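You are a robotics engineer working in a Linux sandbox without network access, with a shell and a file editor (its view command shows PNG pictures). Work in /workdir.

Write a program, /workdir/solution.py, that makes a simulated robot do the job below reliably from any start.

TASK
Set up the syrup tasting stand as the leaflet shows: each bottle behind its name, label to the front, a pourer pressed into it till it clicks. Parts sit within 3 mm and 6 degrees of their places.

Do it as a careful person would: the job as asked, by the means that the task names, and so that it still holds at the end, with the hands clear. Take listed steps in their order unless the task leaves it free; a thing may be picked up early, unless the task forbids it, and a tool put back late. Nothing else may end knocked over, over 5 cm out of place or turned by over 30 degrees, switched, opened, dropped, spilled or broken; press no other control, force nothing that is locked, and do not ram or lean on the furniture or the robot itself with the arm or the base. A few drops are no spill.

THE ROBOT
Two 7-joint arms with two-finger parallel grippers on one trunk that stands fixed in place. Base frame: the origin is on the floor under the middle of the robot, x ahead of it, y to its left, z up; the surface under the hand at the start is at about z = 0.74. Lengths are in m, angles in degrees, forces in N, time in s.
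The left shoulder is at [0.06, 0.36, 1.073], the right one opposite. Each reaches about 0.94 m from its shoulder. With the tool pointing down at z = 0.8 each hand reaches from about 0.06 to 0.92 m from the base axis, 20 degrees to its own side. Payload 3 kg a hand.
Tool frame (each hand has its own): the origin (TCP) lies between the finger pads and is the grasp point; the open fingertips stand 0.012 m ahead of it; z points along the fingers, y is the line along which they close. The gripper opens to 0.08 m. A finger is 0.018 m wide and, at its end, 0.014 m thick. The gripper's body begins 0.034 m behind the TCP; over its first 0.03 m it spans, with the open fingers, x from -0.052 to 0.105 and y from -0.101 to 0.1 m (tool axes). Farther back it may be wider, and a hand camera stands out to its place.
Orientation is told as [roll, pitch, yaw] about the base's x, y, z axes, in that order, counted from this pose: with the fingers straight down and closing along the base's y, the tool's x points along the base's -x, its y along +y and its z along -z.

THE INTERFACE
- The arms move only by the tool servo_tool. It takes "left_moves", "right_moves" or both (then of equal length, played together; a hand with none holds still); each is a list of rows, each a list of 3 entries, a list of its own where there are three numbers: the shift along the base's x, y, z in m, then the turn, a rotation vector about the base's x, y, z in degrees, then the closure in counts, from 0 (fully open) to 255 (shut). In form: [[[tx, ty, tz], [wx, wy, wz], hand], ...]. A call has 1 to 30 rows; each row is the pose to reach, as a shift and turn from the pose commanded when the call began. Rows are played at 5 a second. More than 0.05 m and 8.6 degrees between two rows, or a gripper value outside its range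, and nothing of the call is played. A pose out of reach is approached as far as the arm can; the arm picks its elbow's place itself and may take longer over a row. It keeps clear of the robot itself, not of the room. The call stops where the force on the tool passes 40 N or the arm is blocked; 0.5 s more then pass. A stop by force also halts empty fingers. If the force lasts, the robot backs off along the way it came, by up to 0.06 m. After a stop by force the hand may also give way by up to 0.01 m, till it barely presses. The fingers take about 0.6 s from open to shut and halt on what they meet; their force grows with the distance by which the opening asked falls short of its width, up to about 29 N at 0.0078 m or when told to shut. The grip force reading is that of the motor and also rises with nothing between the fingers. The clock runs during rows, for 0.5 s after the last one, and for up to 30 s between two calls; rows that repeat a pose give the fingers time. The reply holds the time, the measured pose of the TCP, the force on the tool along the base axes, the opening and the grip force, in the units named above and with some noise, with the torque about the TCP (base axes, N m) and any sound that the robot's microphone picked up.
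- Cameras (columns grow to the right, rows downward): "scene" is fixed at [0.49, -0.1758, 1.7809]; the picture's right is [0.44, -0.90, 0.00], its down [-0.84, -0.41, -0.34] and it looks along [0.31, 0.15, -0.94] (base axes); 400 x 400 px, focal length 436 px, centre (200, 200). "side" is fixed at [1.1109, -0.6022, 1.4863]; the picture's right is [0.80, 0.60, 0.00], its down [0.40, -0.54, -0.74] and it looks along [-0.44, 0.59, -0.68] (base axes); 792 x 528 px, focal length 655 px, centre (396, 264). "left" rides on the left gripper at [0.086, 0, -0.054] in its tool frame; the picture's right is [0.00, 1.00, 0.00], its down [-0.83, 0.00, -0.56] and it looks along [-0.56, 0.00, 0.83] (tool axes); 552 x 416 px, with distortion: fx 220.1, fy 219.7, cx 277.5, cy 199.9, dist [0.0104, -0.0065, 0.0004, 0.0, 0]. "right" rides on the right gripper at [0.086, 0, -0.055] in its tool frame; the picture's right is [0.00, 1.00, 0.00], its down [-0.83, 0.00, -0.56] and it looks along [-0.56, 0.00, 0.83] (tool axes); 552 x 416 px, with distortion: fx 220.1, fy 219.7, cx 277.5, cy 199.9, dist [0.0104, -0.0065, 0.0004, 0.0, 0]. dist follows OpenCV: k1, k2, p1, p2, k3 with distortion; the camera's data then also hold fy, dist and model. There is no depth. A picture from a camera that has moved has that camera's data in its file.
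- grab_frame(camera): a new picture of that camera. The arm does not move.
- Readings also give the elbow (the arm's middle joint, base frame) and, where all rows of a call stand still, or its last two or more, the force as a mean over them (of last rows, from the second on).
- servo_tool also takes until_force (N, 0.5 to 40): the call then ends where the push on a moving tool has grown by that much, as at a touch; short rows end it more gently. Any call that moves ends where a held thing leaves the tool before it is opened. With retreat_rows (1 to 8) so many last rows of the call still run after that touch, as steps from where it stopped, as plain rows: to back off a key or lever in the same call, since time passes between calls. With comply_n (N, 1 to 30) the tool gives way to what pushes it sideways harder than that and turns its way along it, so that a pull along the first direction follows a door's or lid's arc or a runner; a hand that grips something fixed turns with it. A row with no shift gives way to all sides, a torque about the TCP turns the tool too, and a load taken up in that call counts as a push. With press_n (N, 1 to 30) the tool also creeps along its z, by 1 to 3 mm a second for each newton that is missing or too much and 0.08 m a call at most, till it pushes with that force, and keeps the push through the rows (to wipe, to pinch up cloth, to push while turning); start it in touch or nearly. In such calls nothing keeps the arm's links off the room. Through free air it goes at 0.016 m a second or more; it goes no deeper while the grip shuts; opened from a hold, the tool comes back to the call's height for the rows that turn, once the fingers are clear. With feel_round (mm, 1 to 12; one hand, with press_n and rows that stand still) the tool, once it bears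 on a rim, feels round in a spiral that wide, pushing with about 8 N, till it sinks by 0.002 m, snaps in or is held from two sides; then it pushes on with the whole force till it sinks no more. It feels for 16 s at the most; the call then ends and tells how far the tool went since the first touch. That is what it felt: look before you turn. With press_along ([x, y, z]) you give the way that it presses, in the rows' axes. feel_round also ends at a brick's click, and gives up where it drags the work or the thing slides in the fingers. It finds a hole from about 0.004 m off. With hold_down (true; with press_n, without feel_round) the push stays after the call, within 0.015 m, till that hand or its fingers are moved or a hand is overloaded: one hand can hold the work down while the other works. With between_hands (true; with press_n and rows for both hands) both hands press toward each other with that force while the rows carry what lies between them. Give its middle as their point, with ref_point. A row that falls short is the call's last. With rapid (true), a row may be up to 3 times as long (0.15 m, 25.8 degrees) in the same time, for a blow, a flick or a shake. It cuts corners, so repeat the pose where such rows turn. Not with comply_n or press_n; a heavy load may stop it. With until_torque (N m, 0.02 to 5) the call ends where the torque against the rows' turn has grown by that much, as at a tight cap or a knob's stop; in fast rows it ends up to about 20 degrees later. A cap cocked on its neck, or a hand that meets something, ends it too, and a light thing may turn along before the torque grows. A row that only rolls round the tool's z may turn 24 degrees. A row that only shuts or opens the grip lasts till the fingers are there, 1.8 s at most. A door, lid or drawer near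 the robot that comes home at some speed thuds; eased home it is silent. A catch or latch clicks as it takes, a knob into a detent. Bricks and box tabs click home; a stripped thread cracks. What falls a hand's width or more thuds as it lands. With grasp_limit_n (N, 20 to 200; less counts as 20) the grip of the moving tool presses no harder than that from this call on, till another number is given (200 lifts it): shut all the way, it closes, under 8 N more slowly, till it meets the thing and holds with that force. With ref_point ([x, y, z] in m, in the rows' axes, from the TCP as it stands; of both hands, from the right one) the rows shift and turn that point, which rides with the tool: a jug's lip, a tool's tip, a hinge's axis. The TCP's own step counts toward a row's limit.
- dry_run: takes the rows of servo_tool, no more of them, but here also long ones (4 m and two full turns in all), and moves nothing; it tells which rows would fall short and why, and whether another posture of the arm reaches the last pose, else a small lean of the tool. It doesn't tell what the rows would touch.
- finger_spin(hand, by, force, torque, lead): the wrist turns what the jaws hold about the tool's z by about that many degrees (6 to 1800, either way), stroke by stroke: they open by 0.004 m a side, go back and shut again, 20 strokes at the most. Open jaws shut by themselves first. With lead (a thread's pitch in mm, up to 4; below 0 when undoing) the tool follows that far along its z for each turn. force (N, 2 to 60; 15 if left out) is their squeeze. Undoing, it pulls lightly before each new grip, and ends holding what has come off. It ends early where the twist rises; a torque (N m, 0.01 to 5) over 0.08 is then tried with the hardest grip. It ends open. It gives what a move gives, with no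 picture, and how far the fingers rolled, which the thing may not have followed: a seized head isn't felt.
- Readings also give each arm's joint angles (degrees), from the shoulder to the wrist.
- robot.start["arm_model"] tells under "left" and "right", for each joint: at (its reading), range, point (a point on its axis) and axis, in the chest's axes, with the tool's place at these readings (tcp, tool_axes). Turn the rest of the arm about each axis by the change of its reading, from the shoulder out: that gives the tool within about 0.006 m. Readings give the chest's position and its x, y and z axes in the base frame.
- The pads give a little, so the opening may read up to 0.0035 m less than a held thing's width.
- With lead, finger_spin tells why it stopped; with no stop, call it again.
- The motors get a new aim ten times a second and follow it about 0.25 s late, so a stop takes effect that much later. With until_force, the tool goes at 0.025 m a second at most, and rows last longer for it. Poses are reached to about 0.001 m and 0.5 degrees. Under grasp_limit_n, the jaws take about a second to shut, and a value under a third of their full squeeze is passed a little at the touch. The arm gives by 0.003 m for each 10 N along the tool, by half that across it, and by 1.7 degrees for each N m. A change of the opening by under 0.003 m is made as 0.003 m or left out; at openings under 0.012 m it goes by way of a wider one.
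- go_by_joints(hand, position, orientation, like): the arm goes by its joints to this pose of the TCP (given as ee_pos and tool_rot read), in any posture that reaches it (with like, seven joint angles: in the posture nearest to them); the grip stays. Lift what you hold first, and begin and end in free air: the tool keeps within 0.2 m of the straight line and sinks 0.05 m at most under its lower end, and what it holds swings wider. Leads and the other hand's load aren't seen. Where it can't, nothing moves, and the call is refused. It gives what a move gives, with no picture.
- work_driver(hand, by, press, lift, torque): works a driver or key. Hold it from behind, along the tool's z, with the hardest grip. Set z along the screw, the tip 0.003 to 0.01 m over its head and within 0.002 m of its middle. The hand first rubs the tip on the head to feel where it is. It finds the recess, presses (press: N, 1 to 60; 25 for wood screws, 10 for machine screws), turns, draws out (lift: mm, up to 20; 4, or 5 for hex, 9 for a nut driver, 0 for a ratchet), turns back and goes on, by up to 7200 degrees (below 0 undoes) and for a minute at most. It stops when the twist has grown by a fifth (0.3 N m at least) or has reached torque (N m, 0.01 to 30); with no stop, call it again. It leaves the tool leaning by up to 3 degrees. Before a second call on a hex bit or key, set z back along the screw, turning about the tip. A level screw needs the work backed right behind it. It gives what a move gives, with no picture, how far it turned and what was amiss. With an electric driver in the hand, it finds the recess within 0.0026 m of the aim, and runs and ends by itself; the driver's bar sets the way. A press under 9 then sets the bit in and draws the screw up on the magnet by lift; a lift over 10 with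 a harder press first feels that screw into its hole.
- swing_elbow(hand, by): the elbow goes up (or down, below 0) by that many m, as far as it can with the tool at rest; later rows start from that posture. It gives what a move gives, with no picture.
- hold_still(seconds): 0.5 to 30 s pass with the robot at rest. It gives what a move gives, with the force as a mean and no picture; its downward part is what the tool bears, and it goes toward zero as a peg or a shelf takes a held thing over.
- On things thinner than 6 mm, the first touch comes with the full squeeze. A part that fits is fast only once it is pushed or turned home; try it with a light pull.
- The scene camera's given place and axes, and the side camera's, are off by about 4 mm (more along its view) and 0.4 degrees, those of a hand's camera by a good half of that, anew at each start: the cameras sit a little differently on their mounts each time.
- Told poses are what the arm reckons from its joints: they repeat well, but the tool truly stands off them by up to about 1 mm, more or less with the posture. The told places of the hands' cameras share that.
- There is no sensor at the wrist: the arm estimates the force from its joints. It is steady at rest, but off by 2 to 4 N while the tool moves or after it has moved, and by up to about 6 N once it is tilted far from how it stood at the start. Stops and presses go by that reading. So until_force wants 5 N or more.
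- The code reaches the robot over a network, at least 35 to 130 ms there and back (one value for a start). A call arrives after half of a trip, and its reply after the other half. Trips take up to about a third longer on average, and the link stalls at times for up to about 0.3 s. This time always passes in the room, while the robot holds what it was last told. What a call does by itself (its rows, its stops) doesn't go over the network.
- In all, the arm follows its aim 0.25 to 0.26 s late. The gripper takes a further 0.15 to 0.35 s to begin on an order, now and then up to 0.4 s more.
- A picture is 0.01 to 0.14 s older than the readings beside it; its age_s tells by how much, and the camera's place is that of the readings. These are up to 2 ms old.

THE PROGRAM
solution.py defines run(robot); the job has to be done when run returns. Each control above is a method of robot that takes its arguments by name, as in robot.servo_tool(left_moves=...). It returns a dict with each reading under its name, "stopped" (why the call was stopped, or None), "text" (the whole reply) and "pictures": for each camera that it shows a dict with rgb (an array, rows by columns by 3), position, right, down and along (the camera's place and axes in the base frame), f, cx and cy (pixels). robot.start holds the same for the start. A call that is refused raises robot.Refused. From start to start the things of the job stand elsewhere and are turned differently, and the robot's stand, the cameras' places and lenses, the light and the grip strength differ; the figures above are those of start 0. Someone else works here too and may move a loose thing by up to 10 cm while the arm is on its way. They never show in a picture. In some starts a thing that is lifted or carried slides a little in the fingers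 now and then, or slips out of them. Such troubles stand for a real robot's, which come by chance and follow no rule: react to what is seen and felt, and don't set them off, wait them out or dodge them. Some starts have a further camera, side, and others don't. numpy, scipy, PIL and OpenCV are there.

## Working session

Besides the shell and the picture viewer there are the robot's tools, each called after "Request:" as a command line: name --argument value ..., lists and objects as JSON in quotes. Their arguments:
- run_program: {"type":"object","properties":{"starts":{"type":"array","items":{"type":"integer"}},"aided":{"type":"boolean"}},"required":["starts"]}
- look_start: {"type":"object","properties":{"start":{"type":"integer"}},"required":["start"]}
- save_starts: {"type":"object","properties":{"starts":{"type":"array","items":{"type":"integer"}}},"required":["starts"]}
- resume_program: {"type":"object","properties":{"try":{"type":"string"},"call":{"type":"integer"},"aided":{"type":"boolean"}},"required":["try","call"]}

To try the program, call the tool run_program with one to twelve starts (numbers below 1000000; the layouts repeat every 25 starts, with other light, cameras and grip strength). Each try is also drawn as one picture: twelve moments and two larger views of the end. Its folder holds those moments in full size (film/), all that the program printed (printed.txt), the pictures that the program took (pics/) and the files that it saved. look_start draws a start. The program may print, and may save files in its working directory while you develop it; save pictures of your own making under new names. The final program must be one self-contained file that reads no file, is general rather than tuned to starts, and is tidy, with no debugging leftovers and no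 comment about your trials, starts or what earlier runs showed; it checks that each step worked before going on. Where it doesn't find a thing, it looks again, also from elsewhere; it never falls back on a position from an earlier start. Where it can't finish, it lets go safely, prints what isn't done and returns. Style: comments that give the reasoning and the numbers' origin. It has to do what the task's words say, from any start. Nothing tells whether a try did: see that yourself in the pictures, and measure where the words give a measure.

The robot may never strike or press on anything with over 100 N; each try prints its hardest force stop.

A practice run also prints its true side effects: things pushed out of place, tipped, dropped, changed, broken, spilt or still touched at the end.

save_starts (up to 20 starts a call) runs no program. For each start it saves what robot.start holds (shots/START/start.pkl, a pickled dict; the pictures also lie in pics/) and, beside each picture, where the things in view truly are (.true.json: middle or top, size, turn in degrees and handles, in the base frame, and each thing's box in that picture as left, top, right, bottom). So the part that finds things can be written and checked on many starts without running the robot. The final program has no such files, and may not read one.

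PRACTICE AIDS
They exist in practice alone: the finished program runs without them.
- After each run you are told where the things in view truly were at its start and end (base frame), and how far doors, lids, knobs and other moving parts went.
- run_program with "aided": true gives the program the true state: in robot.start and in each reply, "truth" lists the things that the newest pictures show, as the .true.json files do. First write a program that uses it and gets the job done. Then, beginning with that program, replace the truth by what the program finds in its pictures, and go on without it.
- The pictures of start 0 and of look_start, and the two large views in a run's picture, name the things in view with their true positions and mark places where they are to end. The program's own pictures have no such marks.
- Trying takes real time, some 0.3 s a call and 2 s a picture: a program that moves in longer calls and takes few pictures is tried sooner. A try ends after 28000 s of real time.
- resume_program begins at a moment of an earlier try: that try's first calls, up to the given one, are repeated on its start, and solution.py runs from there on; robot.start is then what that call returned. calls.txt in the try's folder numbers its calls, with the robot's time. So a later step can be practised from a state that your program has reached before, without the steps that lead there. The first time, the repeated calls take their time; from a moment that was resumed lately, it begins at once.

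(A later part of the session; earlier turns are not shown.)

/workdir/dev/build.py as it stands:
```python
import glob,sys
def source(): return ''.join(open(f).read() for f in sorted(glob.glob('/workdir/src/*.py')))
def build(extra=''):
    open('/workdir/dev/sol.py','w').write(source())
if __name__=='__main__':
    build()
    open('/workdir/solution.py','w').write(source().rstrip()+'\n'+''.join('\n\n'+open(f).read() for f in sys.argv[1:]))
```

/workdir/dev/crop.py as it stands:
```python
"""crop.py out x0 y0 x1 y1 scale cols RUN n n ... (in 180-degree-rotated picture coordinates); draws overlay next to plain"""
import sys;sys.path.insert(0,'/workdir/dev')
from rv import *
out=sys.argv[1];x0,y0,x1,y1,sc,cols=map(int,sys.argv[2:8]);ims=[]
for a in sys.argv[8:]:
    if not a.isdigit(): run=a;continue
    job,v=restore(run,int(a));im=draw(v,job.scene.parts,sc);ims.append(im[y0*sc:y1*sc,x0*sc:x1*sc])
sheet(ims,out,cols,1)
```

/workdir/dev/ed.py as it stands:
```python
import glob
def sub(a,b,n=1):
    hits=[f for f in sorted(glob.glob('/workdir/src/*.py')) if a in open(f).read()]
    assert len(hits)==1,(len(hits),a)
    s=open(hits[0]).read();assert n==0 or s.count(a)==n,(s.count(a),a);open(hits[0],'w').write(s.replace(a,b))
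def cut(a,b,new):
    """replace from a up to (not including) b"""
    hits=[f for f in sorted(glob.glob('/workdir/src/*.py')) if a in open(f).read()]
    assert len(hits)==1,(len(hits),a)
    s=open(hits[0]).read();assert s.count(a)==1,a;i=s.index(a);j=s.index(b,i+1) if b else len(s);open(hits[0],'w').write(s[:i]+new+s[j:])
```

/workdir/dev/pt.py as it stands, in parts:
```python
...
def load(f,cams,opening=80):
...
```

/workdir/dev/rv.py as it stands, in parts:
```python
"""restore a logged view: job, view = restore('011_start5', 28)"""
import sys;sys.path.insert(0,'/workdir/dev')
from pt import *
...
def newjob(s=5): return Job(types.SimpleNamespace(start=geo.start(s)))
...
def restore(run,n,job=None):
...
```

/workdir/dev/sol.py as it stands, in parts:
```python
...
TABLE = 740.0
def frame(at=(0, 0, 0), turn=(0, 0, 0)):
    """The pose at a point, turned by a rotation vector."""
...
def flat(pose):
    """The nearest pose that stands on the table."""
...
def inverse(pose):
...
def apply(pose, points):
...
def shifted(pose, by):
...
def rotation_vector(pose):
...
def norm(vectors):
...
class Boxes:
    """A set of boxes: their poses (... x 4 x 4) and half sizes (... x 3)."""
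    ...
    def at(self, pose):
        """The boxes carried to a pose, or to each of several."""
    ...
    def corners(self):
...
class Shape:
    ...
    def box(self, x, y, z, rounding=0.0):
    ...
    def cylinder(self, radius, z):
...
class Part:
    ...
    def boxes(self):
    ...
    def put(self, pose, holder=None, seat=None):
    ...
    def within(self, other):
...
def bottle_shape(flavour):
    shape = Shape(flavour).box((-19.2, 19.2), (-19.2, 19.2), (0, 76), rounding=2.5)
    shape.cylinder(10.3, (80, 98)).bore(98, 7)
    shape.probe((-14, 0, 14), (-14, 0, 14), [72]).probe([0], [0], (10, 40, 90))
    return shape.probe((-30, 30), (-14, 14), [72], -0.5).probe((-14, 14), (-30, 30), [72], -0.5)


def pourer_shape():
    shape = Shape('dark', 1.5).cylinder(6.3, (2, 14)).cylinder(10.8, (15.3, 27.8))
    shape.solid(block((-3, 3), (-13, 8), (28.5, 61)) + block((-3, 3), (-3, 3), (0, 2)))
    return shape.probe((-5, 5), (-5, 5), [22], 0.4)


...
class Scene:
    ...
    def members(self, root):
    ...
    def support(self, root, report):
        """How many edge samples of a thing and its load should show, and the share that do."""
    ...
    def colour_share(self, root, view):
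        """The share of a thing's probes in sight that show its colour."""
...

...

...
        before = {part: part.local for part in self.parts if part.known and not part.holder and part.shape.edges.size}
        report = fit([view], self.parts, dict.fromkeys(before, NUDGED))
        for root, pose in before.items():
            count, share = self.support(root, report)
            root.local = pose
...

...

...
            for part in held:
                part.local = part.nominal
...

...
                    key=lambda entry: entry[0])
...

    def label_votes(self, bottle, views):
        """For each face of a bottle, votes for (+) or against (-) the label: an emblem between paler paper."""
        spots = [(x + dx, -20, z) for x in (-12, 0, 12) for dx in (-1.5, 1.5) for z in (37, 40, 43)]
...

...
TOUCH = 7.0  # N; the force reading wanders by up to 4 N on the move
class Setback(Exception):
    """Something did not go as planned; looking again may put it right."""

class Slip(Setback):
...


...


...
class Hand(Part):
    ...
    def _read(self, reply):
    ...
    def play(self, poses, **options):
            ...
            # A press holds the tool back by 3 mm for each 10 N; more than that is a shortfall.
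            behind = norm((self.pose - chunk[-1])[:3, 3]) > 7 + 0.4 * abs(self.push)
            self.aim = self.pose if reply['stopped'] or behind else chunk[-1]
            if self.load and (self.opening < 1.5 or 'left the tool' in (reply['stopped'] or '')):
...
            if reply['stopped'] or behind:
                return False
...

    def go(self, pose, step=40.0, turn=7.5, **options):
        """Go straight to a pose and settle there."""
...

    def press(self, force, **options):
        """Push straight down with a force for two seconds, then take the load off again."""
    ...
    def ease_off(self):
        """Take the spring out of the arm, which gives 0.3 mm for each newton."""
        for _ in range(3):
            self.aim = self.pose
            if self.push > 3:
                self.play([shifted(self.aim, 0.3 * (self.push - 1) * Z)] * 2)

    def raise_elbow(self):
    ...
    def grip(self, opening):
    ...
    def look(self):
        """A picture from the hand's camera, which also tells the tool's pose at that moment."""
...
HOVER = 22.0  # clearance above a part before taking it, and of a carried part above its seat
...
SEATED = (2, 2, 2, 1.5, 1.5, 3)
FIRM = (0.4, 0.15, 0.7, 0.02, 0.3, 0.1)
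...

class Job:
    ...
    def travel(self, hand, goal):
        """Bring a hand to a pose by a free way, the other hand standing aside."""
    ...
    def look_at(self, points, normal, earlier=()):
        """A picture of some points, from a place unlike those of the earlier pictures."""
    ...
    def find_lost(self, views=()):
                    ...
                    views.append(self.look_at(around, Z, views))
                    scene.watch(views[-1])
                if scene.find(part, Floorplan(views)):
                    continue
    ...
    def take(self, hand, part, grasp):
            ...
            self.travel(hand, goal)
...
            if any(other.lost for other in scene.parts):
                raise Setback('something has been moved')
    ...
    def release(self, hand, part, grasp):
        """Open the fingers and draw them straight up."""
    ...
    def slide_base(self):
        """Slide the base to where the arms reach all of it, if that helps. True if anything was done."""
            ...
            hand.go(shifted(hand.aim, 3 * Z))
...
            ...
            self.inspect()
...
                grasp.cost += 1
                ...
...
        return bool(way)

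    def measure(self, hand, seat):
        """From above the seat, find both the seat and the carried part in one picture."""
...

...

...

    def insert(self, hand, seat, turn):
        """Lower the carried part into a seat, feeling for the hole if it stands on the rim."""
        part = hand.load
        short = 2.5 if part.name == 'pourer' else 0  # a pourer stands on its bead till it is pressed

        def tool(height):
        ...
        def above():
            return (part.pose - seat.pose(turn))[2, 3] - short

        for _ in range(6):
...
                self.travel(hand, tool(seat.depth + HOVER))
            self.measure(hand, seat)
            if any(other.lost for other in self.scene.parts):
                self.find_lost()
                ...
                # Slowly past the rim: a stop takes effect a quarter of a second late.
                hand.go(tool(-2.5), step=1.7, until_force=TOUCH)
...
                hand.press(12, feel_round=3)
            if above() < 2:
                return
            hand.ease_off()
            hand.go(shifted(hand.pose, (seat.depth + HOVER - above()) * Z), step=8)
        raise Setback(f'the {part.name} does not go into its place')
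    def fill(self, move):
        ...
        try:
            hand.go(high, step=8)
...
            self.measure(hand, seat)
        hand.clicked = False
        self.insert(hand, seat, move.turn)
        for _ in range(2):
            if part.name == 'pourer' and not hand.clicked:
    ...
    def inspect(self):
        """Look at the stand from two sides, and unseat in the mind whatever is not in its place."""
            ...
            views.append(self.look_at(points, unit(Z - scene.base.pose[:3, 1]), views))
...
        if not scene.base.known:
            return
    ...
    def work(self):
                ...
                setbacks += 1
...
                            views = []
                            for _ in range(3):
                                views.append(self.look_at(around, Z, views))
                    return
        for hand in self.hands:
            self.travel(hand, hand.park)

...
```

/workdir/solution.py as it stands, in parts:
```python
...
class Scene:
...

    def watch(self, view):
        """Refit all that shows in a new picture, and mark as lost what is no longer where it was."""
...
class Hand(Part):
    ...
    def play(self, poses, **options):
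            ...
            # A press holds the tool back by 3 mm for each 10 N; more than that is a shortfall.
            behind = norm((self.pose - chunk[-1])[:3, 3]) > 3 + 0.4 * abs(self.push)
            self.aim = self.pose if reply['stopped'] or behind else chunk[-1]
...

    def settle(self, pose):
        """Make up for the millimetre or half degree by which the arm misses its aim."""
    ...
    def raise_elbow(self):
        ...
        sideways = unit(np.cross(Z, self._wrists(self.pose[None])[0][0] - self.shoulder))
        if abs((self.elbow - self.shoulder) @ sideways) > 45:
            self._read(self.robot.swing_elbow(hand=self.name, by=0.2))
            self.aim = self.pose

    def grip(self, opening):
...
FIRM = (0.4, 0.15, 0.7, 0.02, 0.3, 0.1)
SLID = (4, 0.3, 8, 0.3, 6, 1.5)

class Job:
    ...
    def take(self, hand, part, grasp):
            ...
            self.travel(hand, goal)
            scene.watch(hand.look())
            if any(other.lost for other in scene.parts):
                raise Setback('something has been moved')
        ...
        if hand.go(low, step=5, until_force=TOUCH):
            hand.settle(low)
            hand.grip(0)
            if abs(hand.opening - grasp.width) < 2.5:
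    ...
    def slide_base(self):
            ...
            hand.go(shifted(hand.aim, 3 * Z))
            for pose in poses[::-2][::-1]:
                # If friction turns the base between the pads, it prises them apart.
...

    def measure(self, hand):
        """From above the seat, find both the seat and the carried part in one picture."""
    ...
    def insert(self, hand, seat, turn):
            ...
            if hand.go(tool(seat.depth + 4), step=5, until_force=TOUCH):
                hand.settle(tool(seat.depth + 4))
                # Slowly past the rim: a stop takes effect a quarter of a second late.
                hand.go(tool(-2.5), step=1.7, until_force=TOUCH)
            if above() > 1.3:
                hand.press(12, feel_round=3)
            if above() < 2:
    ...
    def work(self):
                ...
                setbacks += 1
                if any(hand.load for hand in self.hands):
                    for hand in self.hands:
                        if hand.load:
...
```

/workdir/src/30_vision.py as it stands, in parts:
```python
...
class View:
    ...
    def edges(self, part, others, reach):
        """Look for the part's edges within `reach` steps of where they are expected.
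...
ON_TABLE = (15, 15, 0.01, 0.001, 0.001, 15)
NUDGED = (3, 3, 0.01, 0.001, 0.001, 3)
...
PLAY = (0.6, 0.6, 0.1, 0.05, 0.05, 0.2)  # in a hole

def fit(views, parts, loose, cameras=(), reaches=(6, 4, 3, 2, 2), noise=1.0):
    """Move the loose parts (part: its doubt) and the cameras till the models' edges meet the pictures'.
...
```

```bash
cd /workdir; grep -h -A1 "press_n" runs/013_start{3,10,5,0,4}/log.txt | grep -v '^--' | sed -E 's/  */ /g; s/q \[[^]]*\]//; s/.press_along.: .0, 0, -1.//; s/(left|right) joints allow[^|]*\|//; s/; the commanded pose.*//; s/\[ *[0-9]+ [0-9.]+\]//' | cut -c1-190 | head -48
```

```text
 > servo r 10r {'press_n': 12, , 'feel_round': 3} [783.2 -47.4 781.1] [ 0. -9.3 5.1] F [0.5 0.5 3.6] w29.3  stopped in row 10 (right hand): it sank and bears again, or is held from two sides
 TEXT  the right tool went since the first touch: [0.0009, -0.0031, -0.0062] | stopped in row 10 (right hand): it sank and bears again, or is held from two sides
 > servo l 10r {'press_n': 12, , 'feel_round': 3} [617.4 -58.4 822. ] [ 0.2 0. -91.7] F [ 0.3 -0.5 1.1] w38.2  stopped in row 10 (left hand): it sank and bears again, or is held from two sid
 TEXT  the left tool went since the first touch: [-0.0013, 0.0021, -0.0117] | stopped in row 10 (left hand): it sank and bears again, or is held from two sides
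 > servo r 10r {'press_n': 12, , 'feel_round': 3} [620.1 107.4 877.9] [ -0.1 0.7 178.4] F [0.7 0.8 3.2] w6.0  stopped in row 10 (right hand): it sank and bears again, or is held from two sid
 TEXT  the right tool went since the first touch: [-0.0033, -0.0008, -0.0137] | stopped in row 10 (right hand): it sank and bears again, or is held from two sides
 > servo r 10r {'press_n': 30, } [620.8 109.6 876.5] [ -0.6 1.1 178.4] F [-7. -4.7 31. ] w6.0  heard: snap
 TEXT  heard: snap
 > servo r 10r {'press_n': 30, } [621.2 53.1 877.3] [ 0.5 -0.6 -1.4] F [-6.1 -3.7 29.8] w6.0  heard: snap
 TEXT  heard: snap
 > servo r 10r {'press_n': 30, } [619. -2.8 876.9] [ 0.2 0. -1.7] F [-4.1 -1.7 30.5] w6.0  heard: snap
 TEXT  heard: snap
 > servo r 10r {'press_n': 30, } [620. -58.6 877.7] [ -0.3 0. 178.7] F [-3.7 -1.5 30.1] w6.0  heard: snap
 TEXT  heard: snap
 > servo r 10r {'press_n': 30, } [ 619. -114.9 876.7] [ 0.4 0. -1.5] F [-1.2 -3. 29.7] w6.0  heard: snap
 TEXT  heard: snap
 > servo r 10r {'press_n': 30, } [ 626. -144.2 877.2] [ 0. -0.7 1.7] F [-6.1 -5.9 31.4] w6.0  heard: snap
 TEXT  heard: snap
 > servo r 10r {'press_n': 30, } [623.9 -88.6 877.3] [ 0.3 -0.5 1.4] F [-7.5 -5.8 29.9] w6.0  heard: snap
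 TEXT  heard: snap
 > servo r 10r {'press_n': 30, } [623. -32. 877.6] [ 0.2 -0.5 1.6] F [-7. -6.4 30.7] w6.0  heard: snap
 TEXT  heard: snap
 > servo r 10r {'press_n': 12, , 'feel_round': 3} [618.1 21.8 879.5] [ 0.2 -0.8 1.5] F [ 2.2 -1. 5.6] w5.7  
 TEXT  the right tool went since the first touch: [-0.0021, -0.0014, 0.0002]
 > servo r 10r {'press_n': 30, } [621. 22.2 878. ] [ 0.5 -1. 1.5] F [ 0. -5.4 29.5] w5.7  heard: snap
 TEXT  heard: snap
 > servo r 10r {'press_n': 12, , 'feel_round': 3} [618.7 80. 878.7] [0. 0. 1.1] F [ 0.1 -4.6 6.9] w6.0  
 TEXT  the right tool went since the first touch: [-0.0002, 0.002, 0.0]
 > servo r 10r {'press_n': 30, } [619.9 80.7 876.5] [ 0.2 -0.3 1.4] F [-3. -8.4 30.3] w6.0  heard: snap
 TEXT  heard: snap
 > servo l 10r {'press_n': 12, , 'feel_round': 3} [632.7 -56.5 822.6] [ 0. -0.1 -95.5] F [-0.1 -1.9 0.8] w38.1  stopped in row 10 (left hand): it sank and bears again, or is held from two si
 TEXT  the left tool went since the first touch: [-0.0008, 0.0012, -0.0106] | stopped in row 10 (left hand): it sank and bears again, or is held from two sides
 > servo r 10r {'press_n': 30, } [644.6 55.4 876.9] [ 0.4 0.2 -4.9] F [-5.7 -2.9 28.6] w6.1  heard: snap
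 TEXT  heard: snap
 > servo r 10r {'press_n': 30, } [640.1 -0.2 878. ] [ 0.3 -0.4 -4.9] F [-7.1 -3.6 29.5] w6.1  heard: snap
 TEXT  heard: snap
 > servo r 10r {'press_n': 30, } [635.8 -55.9 877.8] [ -0.3 0.2 175.2] F [-5.7 -4.3 30. ] w6.1  heard: snap
 TEXT  heard: snap
 > servo r 10r {'press_n': 30, } [ 631.1 -112.6 877.1] [ 0.3 -0.5 -4.6] F [-5.1 -2.4 29.4] w6.1  heard: snap
 TEXT  heard: snap
 > servo r 10r {'press_n': 30, } [ 626.4 -168.1 880.2] [ 0.5 19.4 -4.6] F [-6. -2.5 29.6] w5.8  heard: snap
 TEXT  heard: snap
 > servo r 10r {'press_n': 12, , 'feel_round': 3} [685. 80. 918.] [-0.2 0.4 -5.7] F [-0.4 1.2 7.5] w17.9  
 TEXT  the right tool went since the first touch: [0.0024, 0.0005, -0.0005]
 > servo r 10r {'press_n': 12, , 'feel_round': 3} [686.2 81. 917.5] [-0.1 0.5 -5.6] F [-0.5 0.5 5.8] w17.9  
 TEXT  the right tool went since the first touch: [0.002, 0.0006, -0.0005]
 > servo r 10r {'press_n': 12, , 'feel_round': 3} [691.3 80.7 916.7] [-0.3 0.2 -5.4] F [-0.8 -2.6 8.4] w17.9  
 TEXT  the right tool went since the first touch: [0.0008, 0.0022, -0.0006]
```

```bash
cd /workdir; cat > /tmp/e.py <<'E'
import sys;sys.path.insert(0,'/workdir/dev')
from ed import *
cut('''    def watch(self, view):''','''    def label_votes''','''    def watch(self, view, focus=None):
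        """Refit the thing at hand in a new picture, and mark as lost whatever is no longer where it was.

        The other things keep their poses: a glimpse at the picture's edge knows less than the survey did."""
        before = {part: part.local for part in self.parts if part.known and not part.holder and part.shape.edges.size}
        report = fit([view], self.parts, dict.fromkeys(before, NUDGED))
        for root, pose in before.items():
            count, share = self.support(root, report)
            root.local = pose
            if focus and focus.within(root):
                count, share = self.pinpoint(root, [view])
            # Glare and shade can spoil the edges, so the colour has to be gone too unless they are many.
            root.lost = count >= 40 and share < 0.3 and (self.colour_share(root, view) < 0.45
                                                          or count >= 150 and share < 0.15)

    def pinpoint(self, root, views):
        """Refit a thing on the table, and what it holds within its play; returns the support."""
        start, held = root.local, [part for part in self.members(root) if part.holder]

        def attempt(guess, doubt, loose):
            root.local = guess
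            for part in held:
                part.local = part.nominal
            count, share = self.support(root, fit(views, self.parts, {root: doubt} | dict.fromkeys(loose, PLAY)))
            return count * share, root.local, count, share

        # A fit can stick on parallel edges a few millimetres off, so others start from around it.
        stayed = attempt(start, STAYED, ())
        moved = max((attempt(start @ frame(8 * way), ON_TABLE, ()) for way in (0 * X, X, -X, Y, -Y)),
                    key=lambda entry: entry[0])
        return attempt(moved[1] if moved[0] > 1.2 * stayed[0] + 5 else start, STAYED, held)[2:]

''')
sub('''PLAY = (0.6''','''STAYED = (1.5, 1.5, 0.01, 0.001, 0.001, 1)
PLAY = (0.6''')
cut('''    def settle(self, pose):''','''    def press(self, force''','')
sub("            hand.settle(low)\n","")
sub("                hand.settle(tool(seat.depth + 4))\n","")
sub("> 3 + 0.4 * abs(self.push)","> 7 + 0.4 * abs(self.push)")
sub('''        if abs((self.elbow - self.shoulder) @ sideways) > 45:
            self._read(self.robot.swing_elbow(hand=self.name, by=0.2))
            self.aim = self.pose
''','''        for _ in range(3):
            if abs((self.elbow - self.shoulder) @ sideways) > 70:
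                self._read(self.robot.swing_elbow(hand=self.name, by=0.2))
                self.aim = self.pose
''')
sub('''            if self.load and (self.opening < 1.5 or 'left the tool' in (reply['stopped'] or '')):
                raise Slip(f'the {self.load.name} slipped in the fingers')
''','''            if self.load and (self.opening < 1.5 or 'left the tool' in (reply['stopped'] or '')):
                self._read(self.robot.hold_still(seconds=1))
                if self.opening < 1.5:
                    dropped, self.load = self.load, None
                    dropped.put(dropped.pose)
                    dropped.lost = True
                    raise Slip(f'the {dropped.name} slipped out of the fingers')
                raise Slid(f'the {self.load.name} slid through the fingers')
''')
sub('''class Slip(Setback):
    """The fingers have lost the hold that they had."""
''','''class Slip(Setback):
    """The fingers have lost what they held."""


class Slid(Setback):
    """The fingers have caught what they held at another place."""
''')
sub("            scene.watch(hand.look())\n","            scene.watch(hand.look(), part)\n")
sub("SLID = (4, 0.3, 8, 0.3, 6, 1.5)","SLID = (0.7, 0.2, 6, 0.02, 4, 0.3)")
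cut('''    def measure(self, hand):''','''    def insert(''','''    def measure(self, hand, seat):
        """From above the seat, find both the seat and the carried part in one picture."""
        view, jaws, before = hand.look(), hand.jaws, hand.jaws.local

        def attempt(drop, doubt, reaches):
            jaws.local = before @ frame(drop * Z)
            count, share = fit([view], self.scene.parts, {jaws: doubt}, reaches=reaches, noise=1.5)[hand.load]
            return count * share, jaws.local, hand.load.boxes.corners()

        # The part may have slid down or swung between the pads; a fit that says so has to be clearly better.
        firm = attempt(0, FIRM, (3, 2, 2))
        slid = max((attempt(drop, SLID, (8, 5, 3, 2, 2)) for drop in (0, 7, 14, 21, 28)), key=lambda entry: entry[0])
        jaws.local = (slid if slid[0] > firm[0] + 3 and norm(slid[2] - firm[2]).max() > 1.5 else firm)[1]
        self.scene.watch(view, seat.holder)

''')
sub('''            self.travel(hand, tool(seat.depth + HOVER))
            self.measure(hand)
''','''            with contextlib.suppress(Slid):
                self.travel(hand, tool(seat.depth + HOVER))
            self.measure(hand, seat)
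''')
sub('''        hand.go(high, step=8)
        hand.clicked = False
''','''        try:
            hand.go(high, step=8)
        except Slid:
            self.measure(hand, seat)
        hand.clicked = False
''')
sub("            if above() > 1.3:\n","            if above() > 1.3 and (part.name != 'post' or above() < seat.depth - 1):\n")
cut('''            for pose in poses[::-2][::-1]:''','''        return bool(way)''','''            for pose in poses:
                # If friction turns the base between the pads, it prises them apart: time for a new grip.
                free = hand.go(shifted(pose @ hold, 3 * Z), step=6, turn=3, until_force=15)
                if not free or hand.opening > grasp.width + 1.2:
                    break
            hand.go(shifted(hand.aim, -3 * Z))
            base.put(flat(hand.pose @ inverse(hold)))
            self.release(hand, base, grasp)
            self.inspect()
            if not free or pose is poses[0]:
                grasp.cost += 1
                raise Setback('the base does not slide as it should')
            if norm(base.boxes.corners() - base.shape.boxes.at(poses[-1]).corners()).max() > 15:
                return self.slide_base() or True
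''')
sub("            for pose in poses:\n","            for count, pose in enumerate(poses):\n")
sub("if not free or pose is poses[0]:","if not free or count == 0 < len(poses) - 1:")
sub('''            scene.watch(views[-1])
        if not scene.base.known:''','''            scene.watch(views[-1], scene.base)
        if not scene.base.known:''')
cut('''                if any(hand.load for hand in self.hands):
                    for hand''','''        for hand in self.hands:
            self.travel(hand, hand.park)''','''                if isinstance(setback, Slip) or any(hand.load for hand in self.hands):
                    for part in self.scene.parts:
                        if part.lost:
                            around = part.pose[:3, 3] * (1, 1, 0) + [(x, y, TABLE + 60) for x in (-70, 70) for y in (-90, 90)]
                            views = []
                            for _ in range(3):
                                views.append(self.look_at(around, Z, views))
                    return
''')
E
python3 /tmp/e.py; cat > dev/ih.py <<'E'
"""in-hand fit errors against truth over logged views"""
import sys;sys.path.insert(0,'/workdir/dev')
from rv import *
KEY={'drip grid':'drip grid','pourer':'syrup pourer','post':'sign post','sign':'tasting sign'}
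def err(part,truth):
    key=KEY.get(part.name,part.name.split()[0]+' taster');T=[t for t in truth if key in t['name']]
    c=part.shape.boxes.corners().reshape(-1,3);mid=apply(part.pose,[0,0,(c[:,2].max()+c[:,2].min())/2])
    t=min(T,key=lambda t:norm(1000*np.array(t['centre'])-mid));return mid-1000*np.array(t['centre'])
if __name__=='__main__':
  job=newjob();R={}
  for run in sys.argv[1:]:
    for f in sorted(glob.glob(f'/workdir/runs/{run}/v*.pkl')):
        n=int(f[-7:-4]);job,v=restore(run,n,job);h=v.hand
        if not h.load or h.opening<1.5: continue
        before=h.jaws.local;out=[]
        def attempt(drop,doubt,reaches):
            h.jaws.local=before@frame(drop*Z);c,s=fit([v],job.scene.parts,{h.jaws:doubt},reaches=reaches,noise=1.5)[h.load]
            return c*s,h.jaws.local,h.load.boxes.corners(),err(h.load,v.truth)@h.pose[:3,:3],c
        a=attempt(0,FIRM,(3,2,2));b=max((attempt(d,SLID,(8,5,3,2,2)) for d in(0,7,14,21,28)),key=lambda e:e[0])
        mv=norm(a[2]-b[2]).max();take=b[0]>a[0]+3 and mv>1.5
        R.setdefault(h.load.name.split()[-1],[]).append(np.r_[a[3],b[3],a[0]/a[4]])
        if take or np.abs(a[3]).max()>2: print(run,n,h.load.name,'TAKE' if take else '',f'{a[0]:.0f} {b[0]:.0f}/{a[4]} mv{mv:.1f}',b[1][:3,3].round(1),rotation_vector(b[1]).round(1),'E',a[3].round(1),b[3].round(1))
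  for k,A in R.items(): A=np.array(A);print(k,len(A),'median',np.median(A,0),'sd',A.std(0))
E
python3 dev/ih.py 013_start{0,3,4,5,7,10}
```

```text
013_start3 25 lemon bottle TAKE 64 80/86 mv7.0 [-0.3 -0.1  5.1] [-0.  -2.8 -0. ] E [ 0.7 -0.2  0.1] [-0.3 -0.3  5.3]
013_start3 31 grape bottle TAKE 35 50/56 mv4.0 [-0.2  0.  -0.5] [-0. -3.  0.] E [ 0.9 -0.5 -0.5] [-0.3 -0.5 -1. ]
013_start3 38 pourer TAKE 11 19/31 mv1.6 [0.  0.  1.6] [-0.   0.5  0. ] E [-1.5 -0.4  0.4] [-1.4 -0.4  1.9]
013_start3 50 pourer TAKE 11 33/30 mv2.2 [ 0.1 -0.   2.3] [ 0.   0.7 -0. ] E [-1.8  0.5  0.9] [-1.7  0.5  3. ]
013_start3 54 post TAKE 136 141/150 mv2.8 [-0.2  0.   0.5] [-0.  -1.1  0. ] E [-0.1 -0.2  0.8] [-1.3 -0.2  1.1]
013_start3 56 post TAKE 122 128/145 mv3.1 [-0.1  0.   1.7] [-0. -1.  0.] E [0.3 0.3 0.7] [-0.7  0.3  2.3]
013_start3 61 sign TAKE 60 68/64 mv4.0 [0.  0.  3.5] [-0.   0.2 -0. ] E [ 1.1  0.2 -1.6] [1.2 0.2 1.9]
013_start4 21 caramel bottle TAKE 52 68/89 mv1.9 [-0.2 -0.   0.1] [-0.  -1.4 -0. ] E [ 0.9 -0.4  0.1] [ 0.3 -0.4 -0.1]
013_start4 27 rose bottle TAKE 0 9/89 mv22.4 [-0.   0.  22.3] [0.  0.3 0. ] E [-99.8   2.9 -92.3] [-99.7   2.9 -69.9]
013_start5 22 lemon bottle TAKE 58 67/82 mv5.1 [-0.  -0.1  3.2] [-0.  -2.6 -0. ] E [ 0.9 -0.5  0.3] [ 0.3 -0.6  3.9]
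013_start5 24 rose bottle TAKE 34 43/56 mv2.4 [-0.1 -0.  -0.2] [-0.  -1.8 -0. ] E [ 1.  -0.5  0.1] [ 0.3 -0.6 -0.2]
013_start5 28 grape bottle TAKE 30 46/56 mv3.3 [-0.1  0.  -0.9] [-0.  -2.3  0. ] E [ 1.4 -0.2 -0.1] [ 0.5 -0.2 -1. ]
013_start5 41 pourer TAKE 11 19/30 mv11.4 [-0.1 -0.  11.3] [ 0.  -0.5  0. ] E [1.5 0.3 0.5] [ 1.4  0.3 11.8]
013_start5 47 pourer TAKE 12 19/17 mv2.1 [-0.1 -0.   1. ] [ 0.  -2.6  0. ] E [-0.   0.3  0.4] [-0.6  0.3  1.4]
013_start5 53 post  111 114/146 mv4.5 [-0.1 -0.2 -0.2] [ 0.   1.6 -0.1] E [-2.4  0.2 -0.4] [-0.5  0.1  0.4]
013_start5 54 post TAKE 103 119/146 mv8.3 [-0.1 -0.2 -0.7] [ 0.   3.  -0.1] E [-4.   0.2  1. ] [-0.5  0.1  0.8]
013_start5 55 post TAKE 110 120/146 mv6.0 [-0.1 -0.2 -1.3] [ 0.   2.3 -0.1] E [-3.5  0.1  1.3] [-1.1 -0.   0.8]
013_start5 56 post TAKE 111 120/143 mv5.2 [-0.1 -0.2 -2. ] [ 0.  2. -0.] E [-2.8 -0.   1.8] [-0.6 -0.1  0.9]
013_start5 57 post TAKE 101 117/146 mv5.0 [-0.  -0.2 -2.3] [ 0.   1.8 -0.1] E [-3.   0.4  2.7] [-1.   0.3  1.3]
013_start7 23 caramel bottle TAKE 51 68/87 mv2.8 [-0.2  0.1  0.2] [ 0.  -2.1  0.1] E [ 2.2 -0.2 -0.5] [ 1.4 -0.2 -0.2]
013_start7 29 rose bottle TAKE 58 82/88 mv3.2 [-0.2  0.   3.1] [-0.  -0.3  0. ] E [ 1.8 -0.2 -3. ] [ 1.5 -0.2  0.1]
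013_start7 30 rose bottle TAKE 64 83/88 mv3.2 [-0.2  0.   3.2] [-0.  -0.3 -0. ] E [ 1.2 -0.  -2.7] [ 0.9 -0.   0.4]
013_start7 31 rose bottle TAKE 62 84/88 mv3.0 [-0.3  0.   3. ] [-0.  -0.5  0. ] E [ 1.1  0.5 -2.4] [0.7 0.5 0.3]
013_start7 32 rose bottle TAKE 55 86/88 mv3.9 [-0.2  0.   3.1] [-0.  -1.5  0. ] E [ 1.6  0.4 -2.3] [1.  0.4 0.6]
013_start10 27 caramel bottle TAKE 62 70/87 mv5.8 [-0.1 -0.   4.1] [ 0.  -2.5 -0. ] E [ 0.7  0.5 -0.5] [-0.2  0.5  3.7]
013_start10 33 rose bottle TAKE 49 74/85 mv5.9 [-0.2 -0.   3.7] [-0.  -2.9 -0. ] E [2.2 0.8 0. ] [1.3 0.8 4. ]
013_start10 49 pourer TAKE 10 35/31 mv2.7 [ 0.1 -0.   2.5] [ 0.   1.1 -0. ] E [-2.9  0.6  0.2] [-2.6  0.6  2.7]
013_start10 52 pourer TAKE 16 35/31 mv2.7 [ 0.  -0.   2.9] [ 0.  -0.1  0. ] E [-2.7  0.1  0.9] [-2.8  0.1  3.5]
013_start10 56 post TAKE 124 131/139 mv2.3 [-0.1  0.   1.7] [ 0.  -0.7 -0. ] E [-0.8 -0.3 -0. ] [-1.4 -0.3  1.5]
013_start10 58 post TAKE 110 118/139 mv3.2 [-0.1  0.1  1.5] [-0.  -1.1  0. ] E [-0.2  0.3  0.2] [-1.4  0.4  1.7]
013_start10 63 sign TAKE 57 65/60 mv6.8 [0.1 0.  4.3] [0.  0.9 0.1] E [ 0.7  1.1 -1.4] [1.  1.1 2.9]
grid 6 median [-0.19 -0.29 -0.1  -0.19 -0.29 -0.11  0.95] sd [0.48 0.69 0.56 0.39 0.68 0.55 0.05]
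bottle 32 median [ 1.01 -0.02 -0.18  0.55 -0.02 -0.17  0.62] sd [17.56  0.73 16.   17.47  0.73 12.4   0.2 ]
pourer 15 median [-0.23  0.15  0.22 -0.57  0.15  1.38  0.96] sd [1.22 0.3  0.49 1.2  0.29 3.05 0.29]
post 11 median [-1.89  0.12  0.66 -0.84 -0.    0.93  0.79] sd [1.47 0.25 0.93 0.34 0.24 0.78 0.07]
sign 2 median [ 0.91  0.66 -1.47  1.1   0.64  2.4   0.94] sd [0.18 0.46 0.08 0.08 0.46 0.5  0.01]
```

```bash
cd /workdir; cat > /tmp/a.py <<'E'
import sys;sys.path.insert(0,'/workdir/dev')
from rv import *
job=newjob();R={}
for run in ['013_start%d'%s for s in (0,3,4,5,10)]+['012_start5']:
    for f in sorted(glob.glob(f'/workdir/runs/{run}/v*.pkl')):
        n=int(f[-7:-4]);job,v=restore(run,n,job);h=v.hand
        if not h.load or h.opening<1.5 or h.load.name in('drip grid',): continue
        p=h.load;pts,g,off,cl=v.edges(p,Boxes(),4)
        size=np.maximum(0.8,norm(pts-v.eye)/220);loc=apply(inverse(p.pose),pts);t=apply(inverse(h.pose),pts)
        for l,tt,o,c,s in zip(loc,t,off,cl,size):
            if c<.3: continue
            nm=p.name.split()[-1]
            if nm=='bottle': k='bottom' if l[2]<2.6 and abs(tt[1])<16.8 else 'side low' if l[2]<35 else 'side high' if l[2]<73 else 'shoulder' if l[2]<79 else 'neck' if l[2]<97.9 else 'rim%.0f'%np.hypot(*l[:2])
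            elif nm=='pourer': k='z%.0f r%.0f'%(l[2],np.hypot(*l[:2])) if min(abs(l[2]-np.array([2,14,15.3,27.8])))<.01 else 'side r%.0f'%np.hypot(*l[:2])
            elif nm=='post': k='bottom' if l[2]<.1 else 'top' if l[2]>174.9 else 'side'
            else: k='bottom' if l[2]<.1 else 'top' if l[2]>59.9 else 'end'
            R.setdefault((nm,k),[]).append(o*s)
for k in sorted(R): print(k,len(R[k]),np.percentile(R[k],[10,25,50,75,90]).round(2))
E
python3 /tmp/a.py; python3 dev/crop.py v/a.png 205 25 345 245 3 4 013_start3 25 38 50 61
```

```text
('bottle', 'bottom') 182 [-0.33 -0.    0.34  0.71  0.84]
('bottle', 'neck') 347 [0.28 0.42 0.54 0.75 1.25]
('bottle', 'rim10') 4 [0.16 0.18 0.25 0.36 0.48]
('bottle', 'rim7') 42 [-1.11 -0.59  0.13  0.71  0.85]
('bottle', 'shoulder') 181 [-0.81 -0.37  0.    0.13  0.31]
('bottle', 'side high') 892 [-0.31 -0.05  0.22  0.6   0.97]
('bottle', 'side low') 583 [-0.17  0.07  0.41  0.84  1.04]
('post', 'bottom') 12 [-1.16 -0.16  0.4   0.7   0.84]
('post', 'side') 1435 [-0.73 -0.2   0.04  0.18  0.28]
('post', 'top') 247 [-1.43 -0.6  -0.1   0.22  0.48]
('pourer', 'side r11') 54 [-0.43 -0.23 -0.1  -0.03  0.08]
('pourer', 'side r6') 34 [-0.96 -0.54 -0.35 -0.3  -0.27]
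('pourer', 'z15 r11') 241 [-1.03 -0.38  0.11  0.29  0.41]
('pourer', 'z2 r6') 226 [-1.55 -0.72  0.05  0.28  0.41]
('sign', 'top') 121 [-0.48 -0.21  0.03  0.23  0.35]
```

View /workdir/v/a.png

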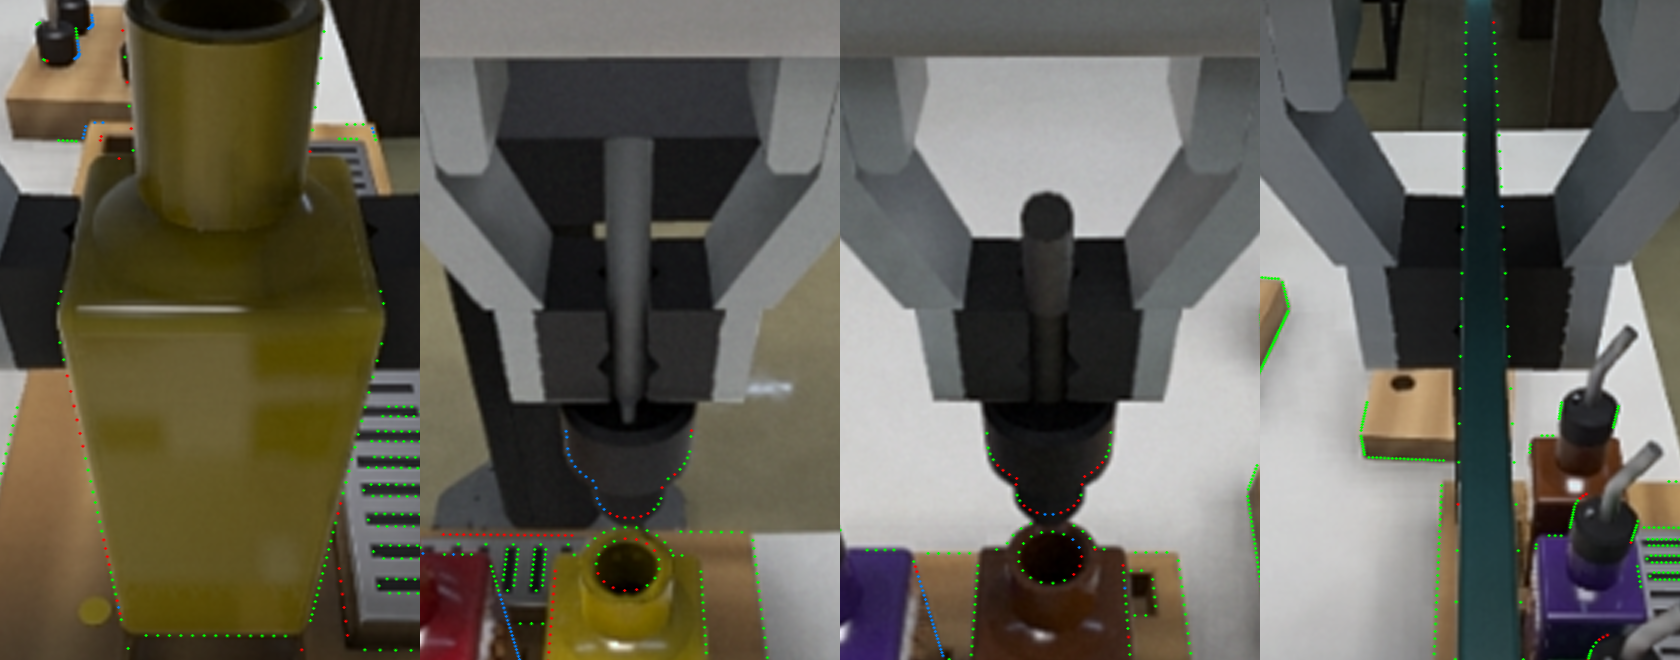

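```bash
cd /workdir; cat > /tmp/e.py <<'E'
import sys;sys.path.insert(0,'/workdir/dev')
from ed import *
sub("box((-19.2, 19.2), (-19.2, 19.2), (0, 76), rounding=2.5)","box((-18.9, 18.9), (-18.9, 18.9), (0, 76), rounding=2.5)")
sub("cylinder(10.3, (80, 98))","cylinder(9.8, (80, 98))")
sub("cylinder(6.3, (2, 14))","cylinder(6.6, (2.4, 14))")
sub("FIRM = (0.4, 0.15, 0.7, 0.02, 0.3, 0.1)","FIRM = (1.0, 0.15, 0.4, 0.02, 0.3, 0.1)")
sub("firm = attempt(0, FIRM, (3, 2, 2))","firm = attempt(0, FIRM, (4, 3, 2, 2))")
sub("slid[0] > firm[0] + 3 and norm(slid[2] - firm[2]).max() > 1.5","slid[0] > 1.08 * firm[0] + 3 and norm(slid[2] - firm[2]).max() > 2")
sub('''        short = 2.5 if part.name == 'pourer' else 0  # a pourer stands on its bead till it is pressed
''','')
sub("[2, 3] - short","[2, 3]")
cut('''                hand.go(tool(-2.5), step=1.7''','''            hand.ease_off()
            hand.go(shifted(hand.pose, (seat''','''                hand.go(tool(-5), step=1.7, until_force=TOUCH)
            if seat.holder and above() > 0.3 * seat.depth:
                # A post's foot sticks on the rim while its top is led round, so it is only pressed.
                on_rim = above() > seat.depth - 4 and part.name != 'post'
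                hand.press(12, **({'feel_round': 3} if on_rim else {}))
            if above() < (0.4 * seat.depth if seat.holder else 8):
                return
''')
E
python3 /tmp/e.py; sed -i 's/a=attempt(0,FIRM,(3,2,2))/a=attempt(0,FIRM,(4,3,2,2))/; s/take=b\[0\]>a\[0\]+3 and mv>1.5/take=b[0]>1.08*a[0]+3 and mv>2/' dev/ih.py; python3 dev/ih.py 013_start{0,3,4,5,7,10}; python3 dev/build.py dev/tail.py
```

```text
013_start3 54 post TAKE 123 141/141 mv2.4 [-0.2  0.   0.5] [-0.  -1.1  0. ] E [-0.6 -0.2  0.5] [-1.3 -0.2  1.1]
013_start4 27 rose bottle TAKE 0 8/89 mv22.0 [-0. -0. 22.] [ 0.  -0.1  0. ] E [-99.8   2.9 -92.3] [-99.8   2.9 -70.3]
013_start5 41 pourer TAKE 12 19/29 mv11.4 [-0.1 -0.  11.3] [ 0.  -0.4  0. ] E [1.6 0.3 0.5] [ 1.4  0.3 11.8]
013_start5 53 post  103 114/146 mv4.6 [-0.1 -0.2 -0.2] [ 0.   1.6 -0.1] E [-2.6  0.2  0.1] [-0.5  0.1  0.4]
013_start5 54 post TAKE 103 119/146 mv8.2 [-0.1 -0.2 -0.7] [ 0.   3.  -0.1] E [-4.   0.2  1. ] [-0.5  0.1  0.8]
013_start5 55 post TAKE 110 123/146 mv5.7 [-0.1 -0.2 -1.3] [ 0.   2.3 -0.1] E [-3.1  0.1  1.5] [-1.  -0.   0.8]
013_start5 56 post  111 119/146 mv5.3 [-0.1 -0.2 -1.9] [ 0.   2.1 -0. ] E [-2.4 -0.   2. ] [-0.5 -0.1  0.9]
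013_start5 57 post TAKE 103 117/146 mv4.9 [-0.  -0.2 -2.3] [ 0.   1.8 -0.1] E [-2.9  0.4  2.7] [-1.   0.3  1.3]
013_start7 23 caramel bottle TAKE 55 66/88 mv2.2 [ 0.   0.1 -1.8] [ 0.  -0.9  0. ] E [ 2.4 -0.2 -0.5] [ 2.1 -0.2 -2.2]
013_start7 27 mint bottle TAKE 24 33/84 mv5.4 [-0.1  0.   4. ] [ 0.  -2.3  0. ] E [ 1.7 -0.4 -0.2] [ 1.1 -0.3  3.8]
013_start7 29 rose bottle TAKE 66 81/90 mv3.1 [-0.  -0.   3.1] [ 0.  -0.1 -0. ] E [ 2.1 -0.2 -3. ] [ 1.8 -0.3  0. ]
013_start7 30 rose bottle TAKE 70 85/90 mv3.1 [-0.  -0.   3.1] [-0.  -0.2 -0. ] E [ 1.6 -0.1 -2.7] [ 1.2 -0.1  0.3]
013_start7 31 rose bottle TAKE 62 84/90 mv3.0 [-0.2 -0.   2.9] [ 0.  -0.3 -0. ] E [ 1.3  0.4 -2.5] [0.8 0.4 0.3]
013_start7 32 rose bottle TAKE 73 87/90 mv3.8 [-0.2  0.   3.1] [-0.  -1.2 -0. ] E [ 1.8  0.4 -2.3] [1.1 0.4 0.6]
013_start10 49 pourer TAKE 26 36/32 mv3.0 [ 0.1 -0.   2.6] [ 0.   0.9 -0. ] E [-1.6  0.6  0.3] [-2.6  0.6  2.7]
013_start10 63 sign TAKE 57 65/60 mv6.9 [0.1 0.  4.3] [0.  0.9 0.1] E [ 0.7  1.1 -1.4] [1.  1.1 2.9]
grid 6 median [-0.21 -0.29 -0.1  -0.19 -0.29 -0.11  0.95] sd [0.41 0.69 0.54 0.39 0.68 0.55 0.04]
bottle 32 median [ 1.08 -0.05 -0.12  0.92 -0.07 -0.43  0.73] sd [17.57  0.74 16.01 17.55  0.74 12.34  0.23]
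pourer 15 median [-0.48  0.14  0.33 -0.54  0.14  1.39  1.  ] sd [0.81 0.3  0.43 1.18 0.29 2.9  0.22]
post 11 median [-1.81  0.1   0.53 -0.83 -0.    0.95  0.79] sd [1.19 0.25 0.9  0.36 0.24 0.78 0.07]
sign 2 median [ 0.91  0.66 -1.51  1.1   0.64  2.4   0.95] sd [0.18 0.46 0.09 0.08 0.46 0.5  0.  ]
```

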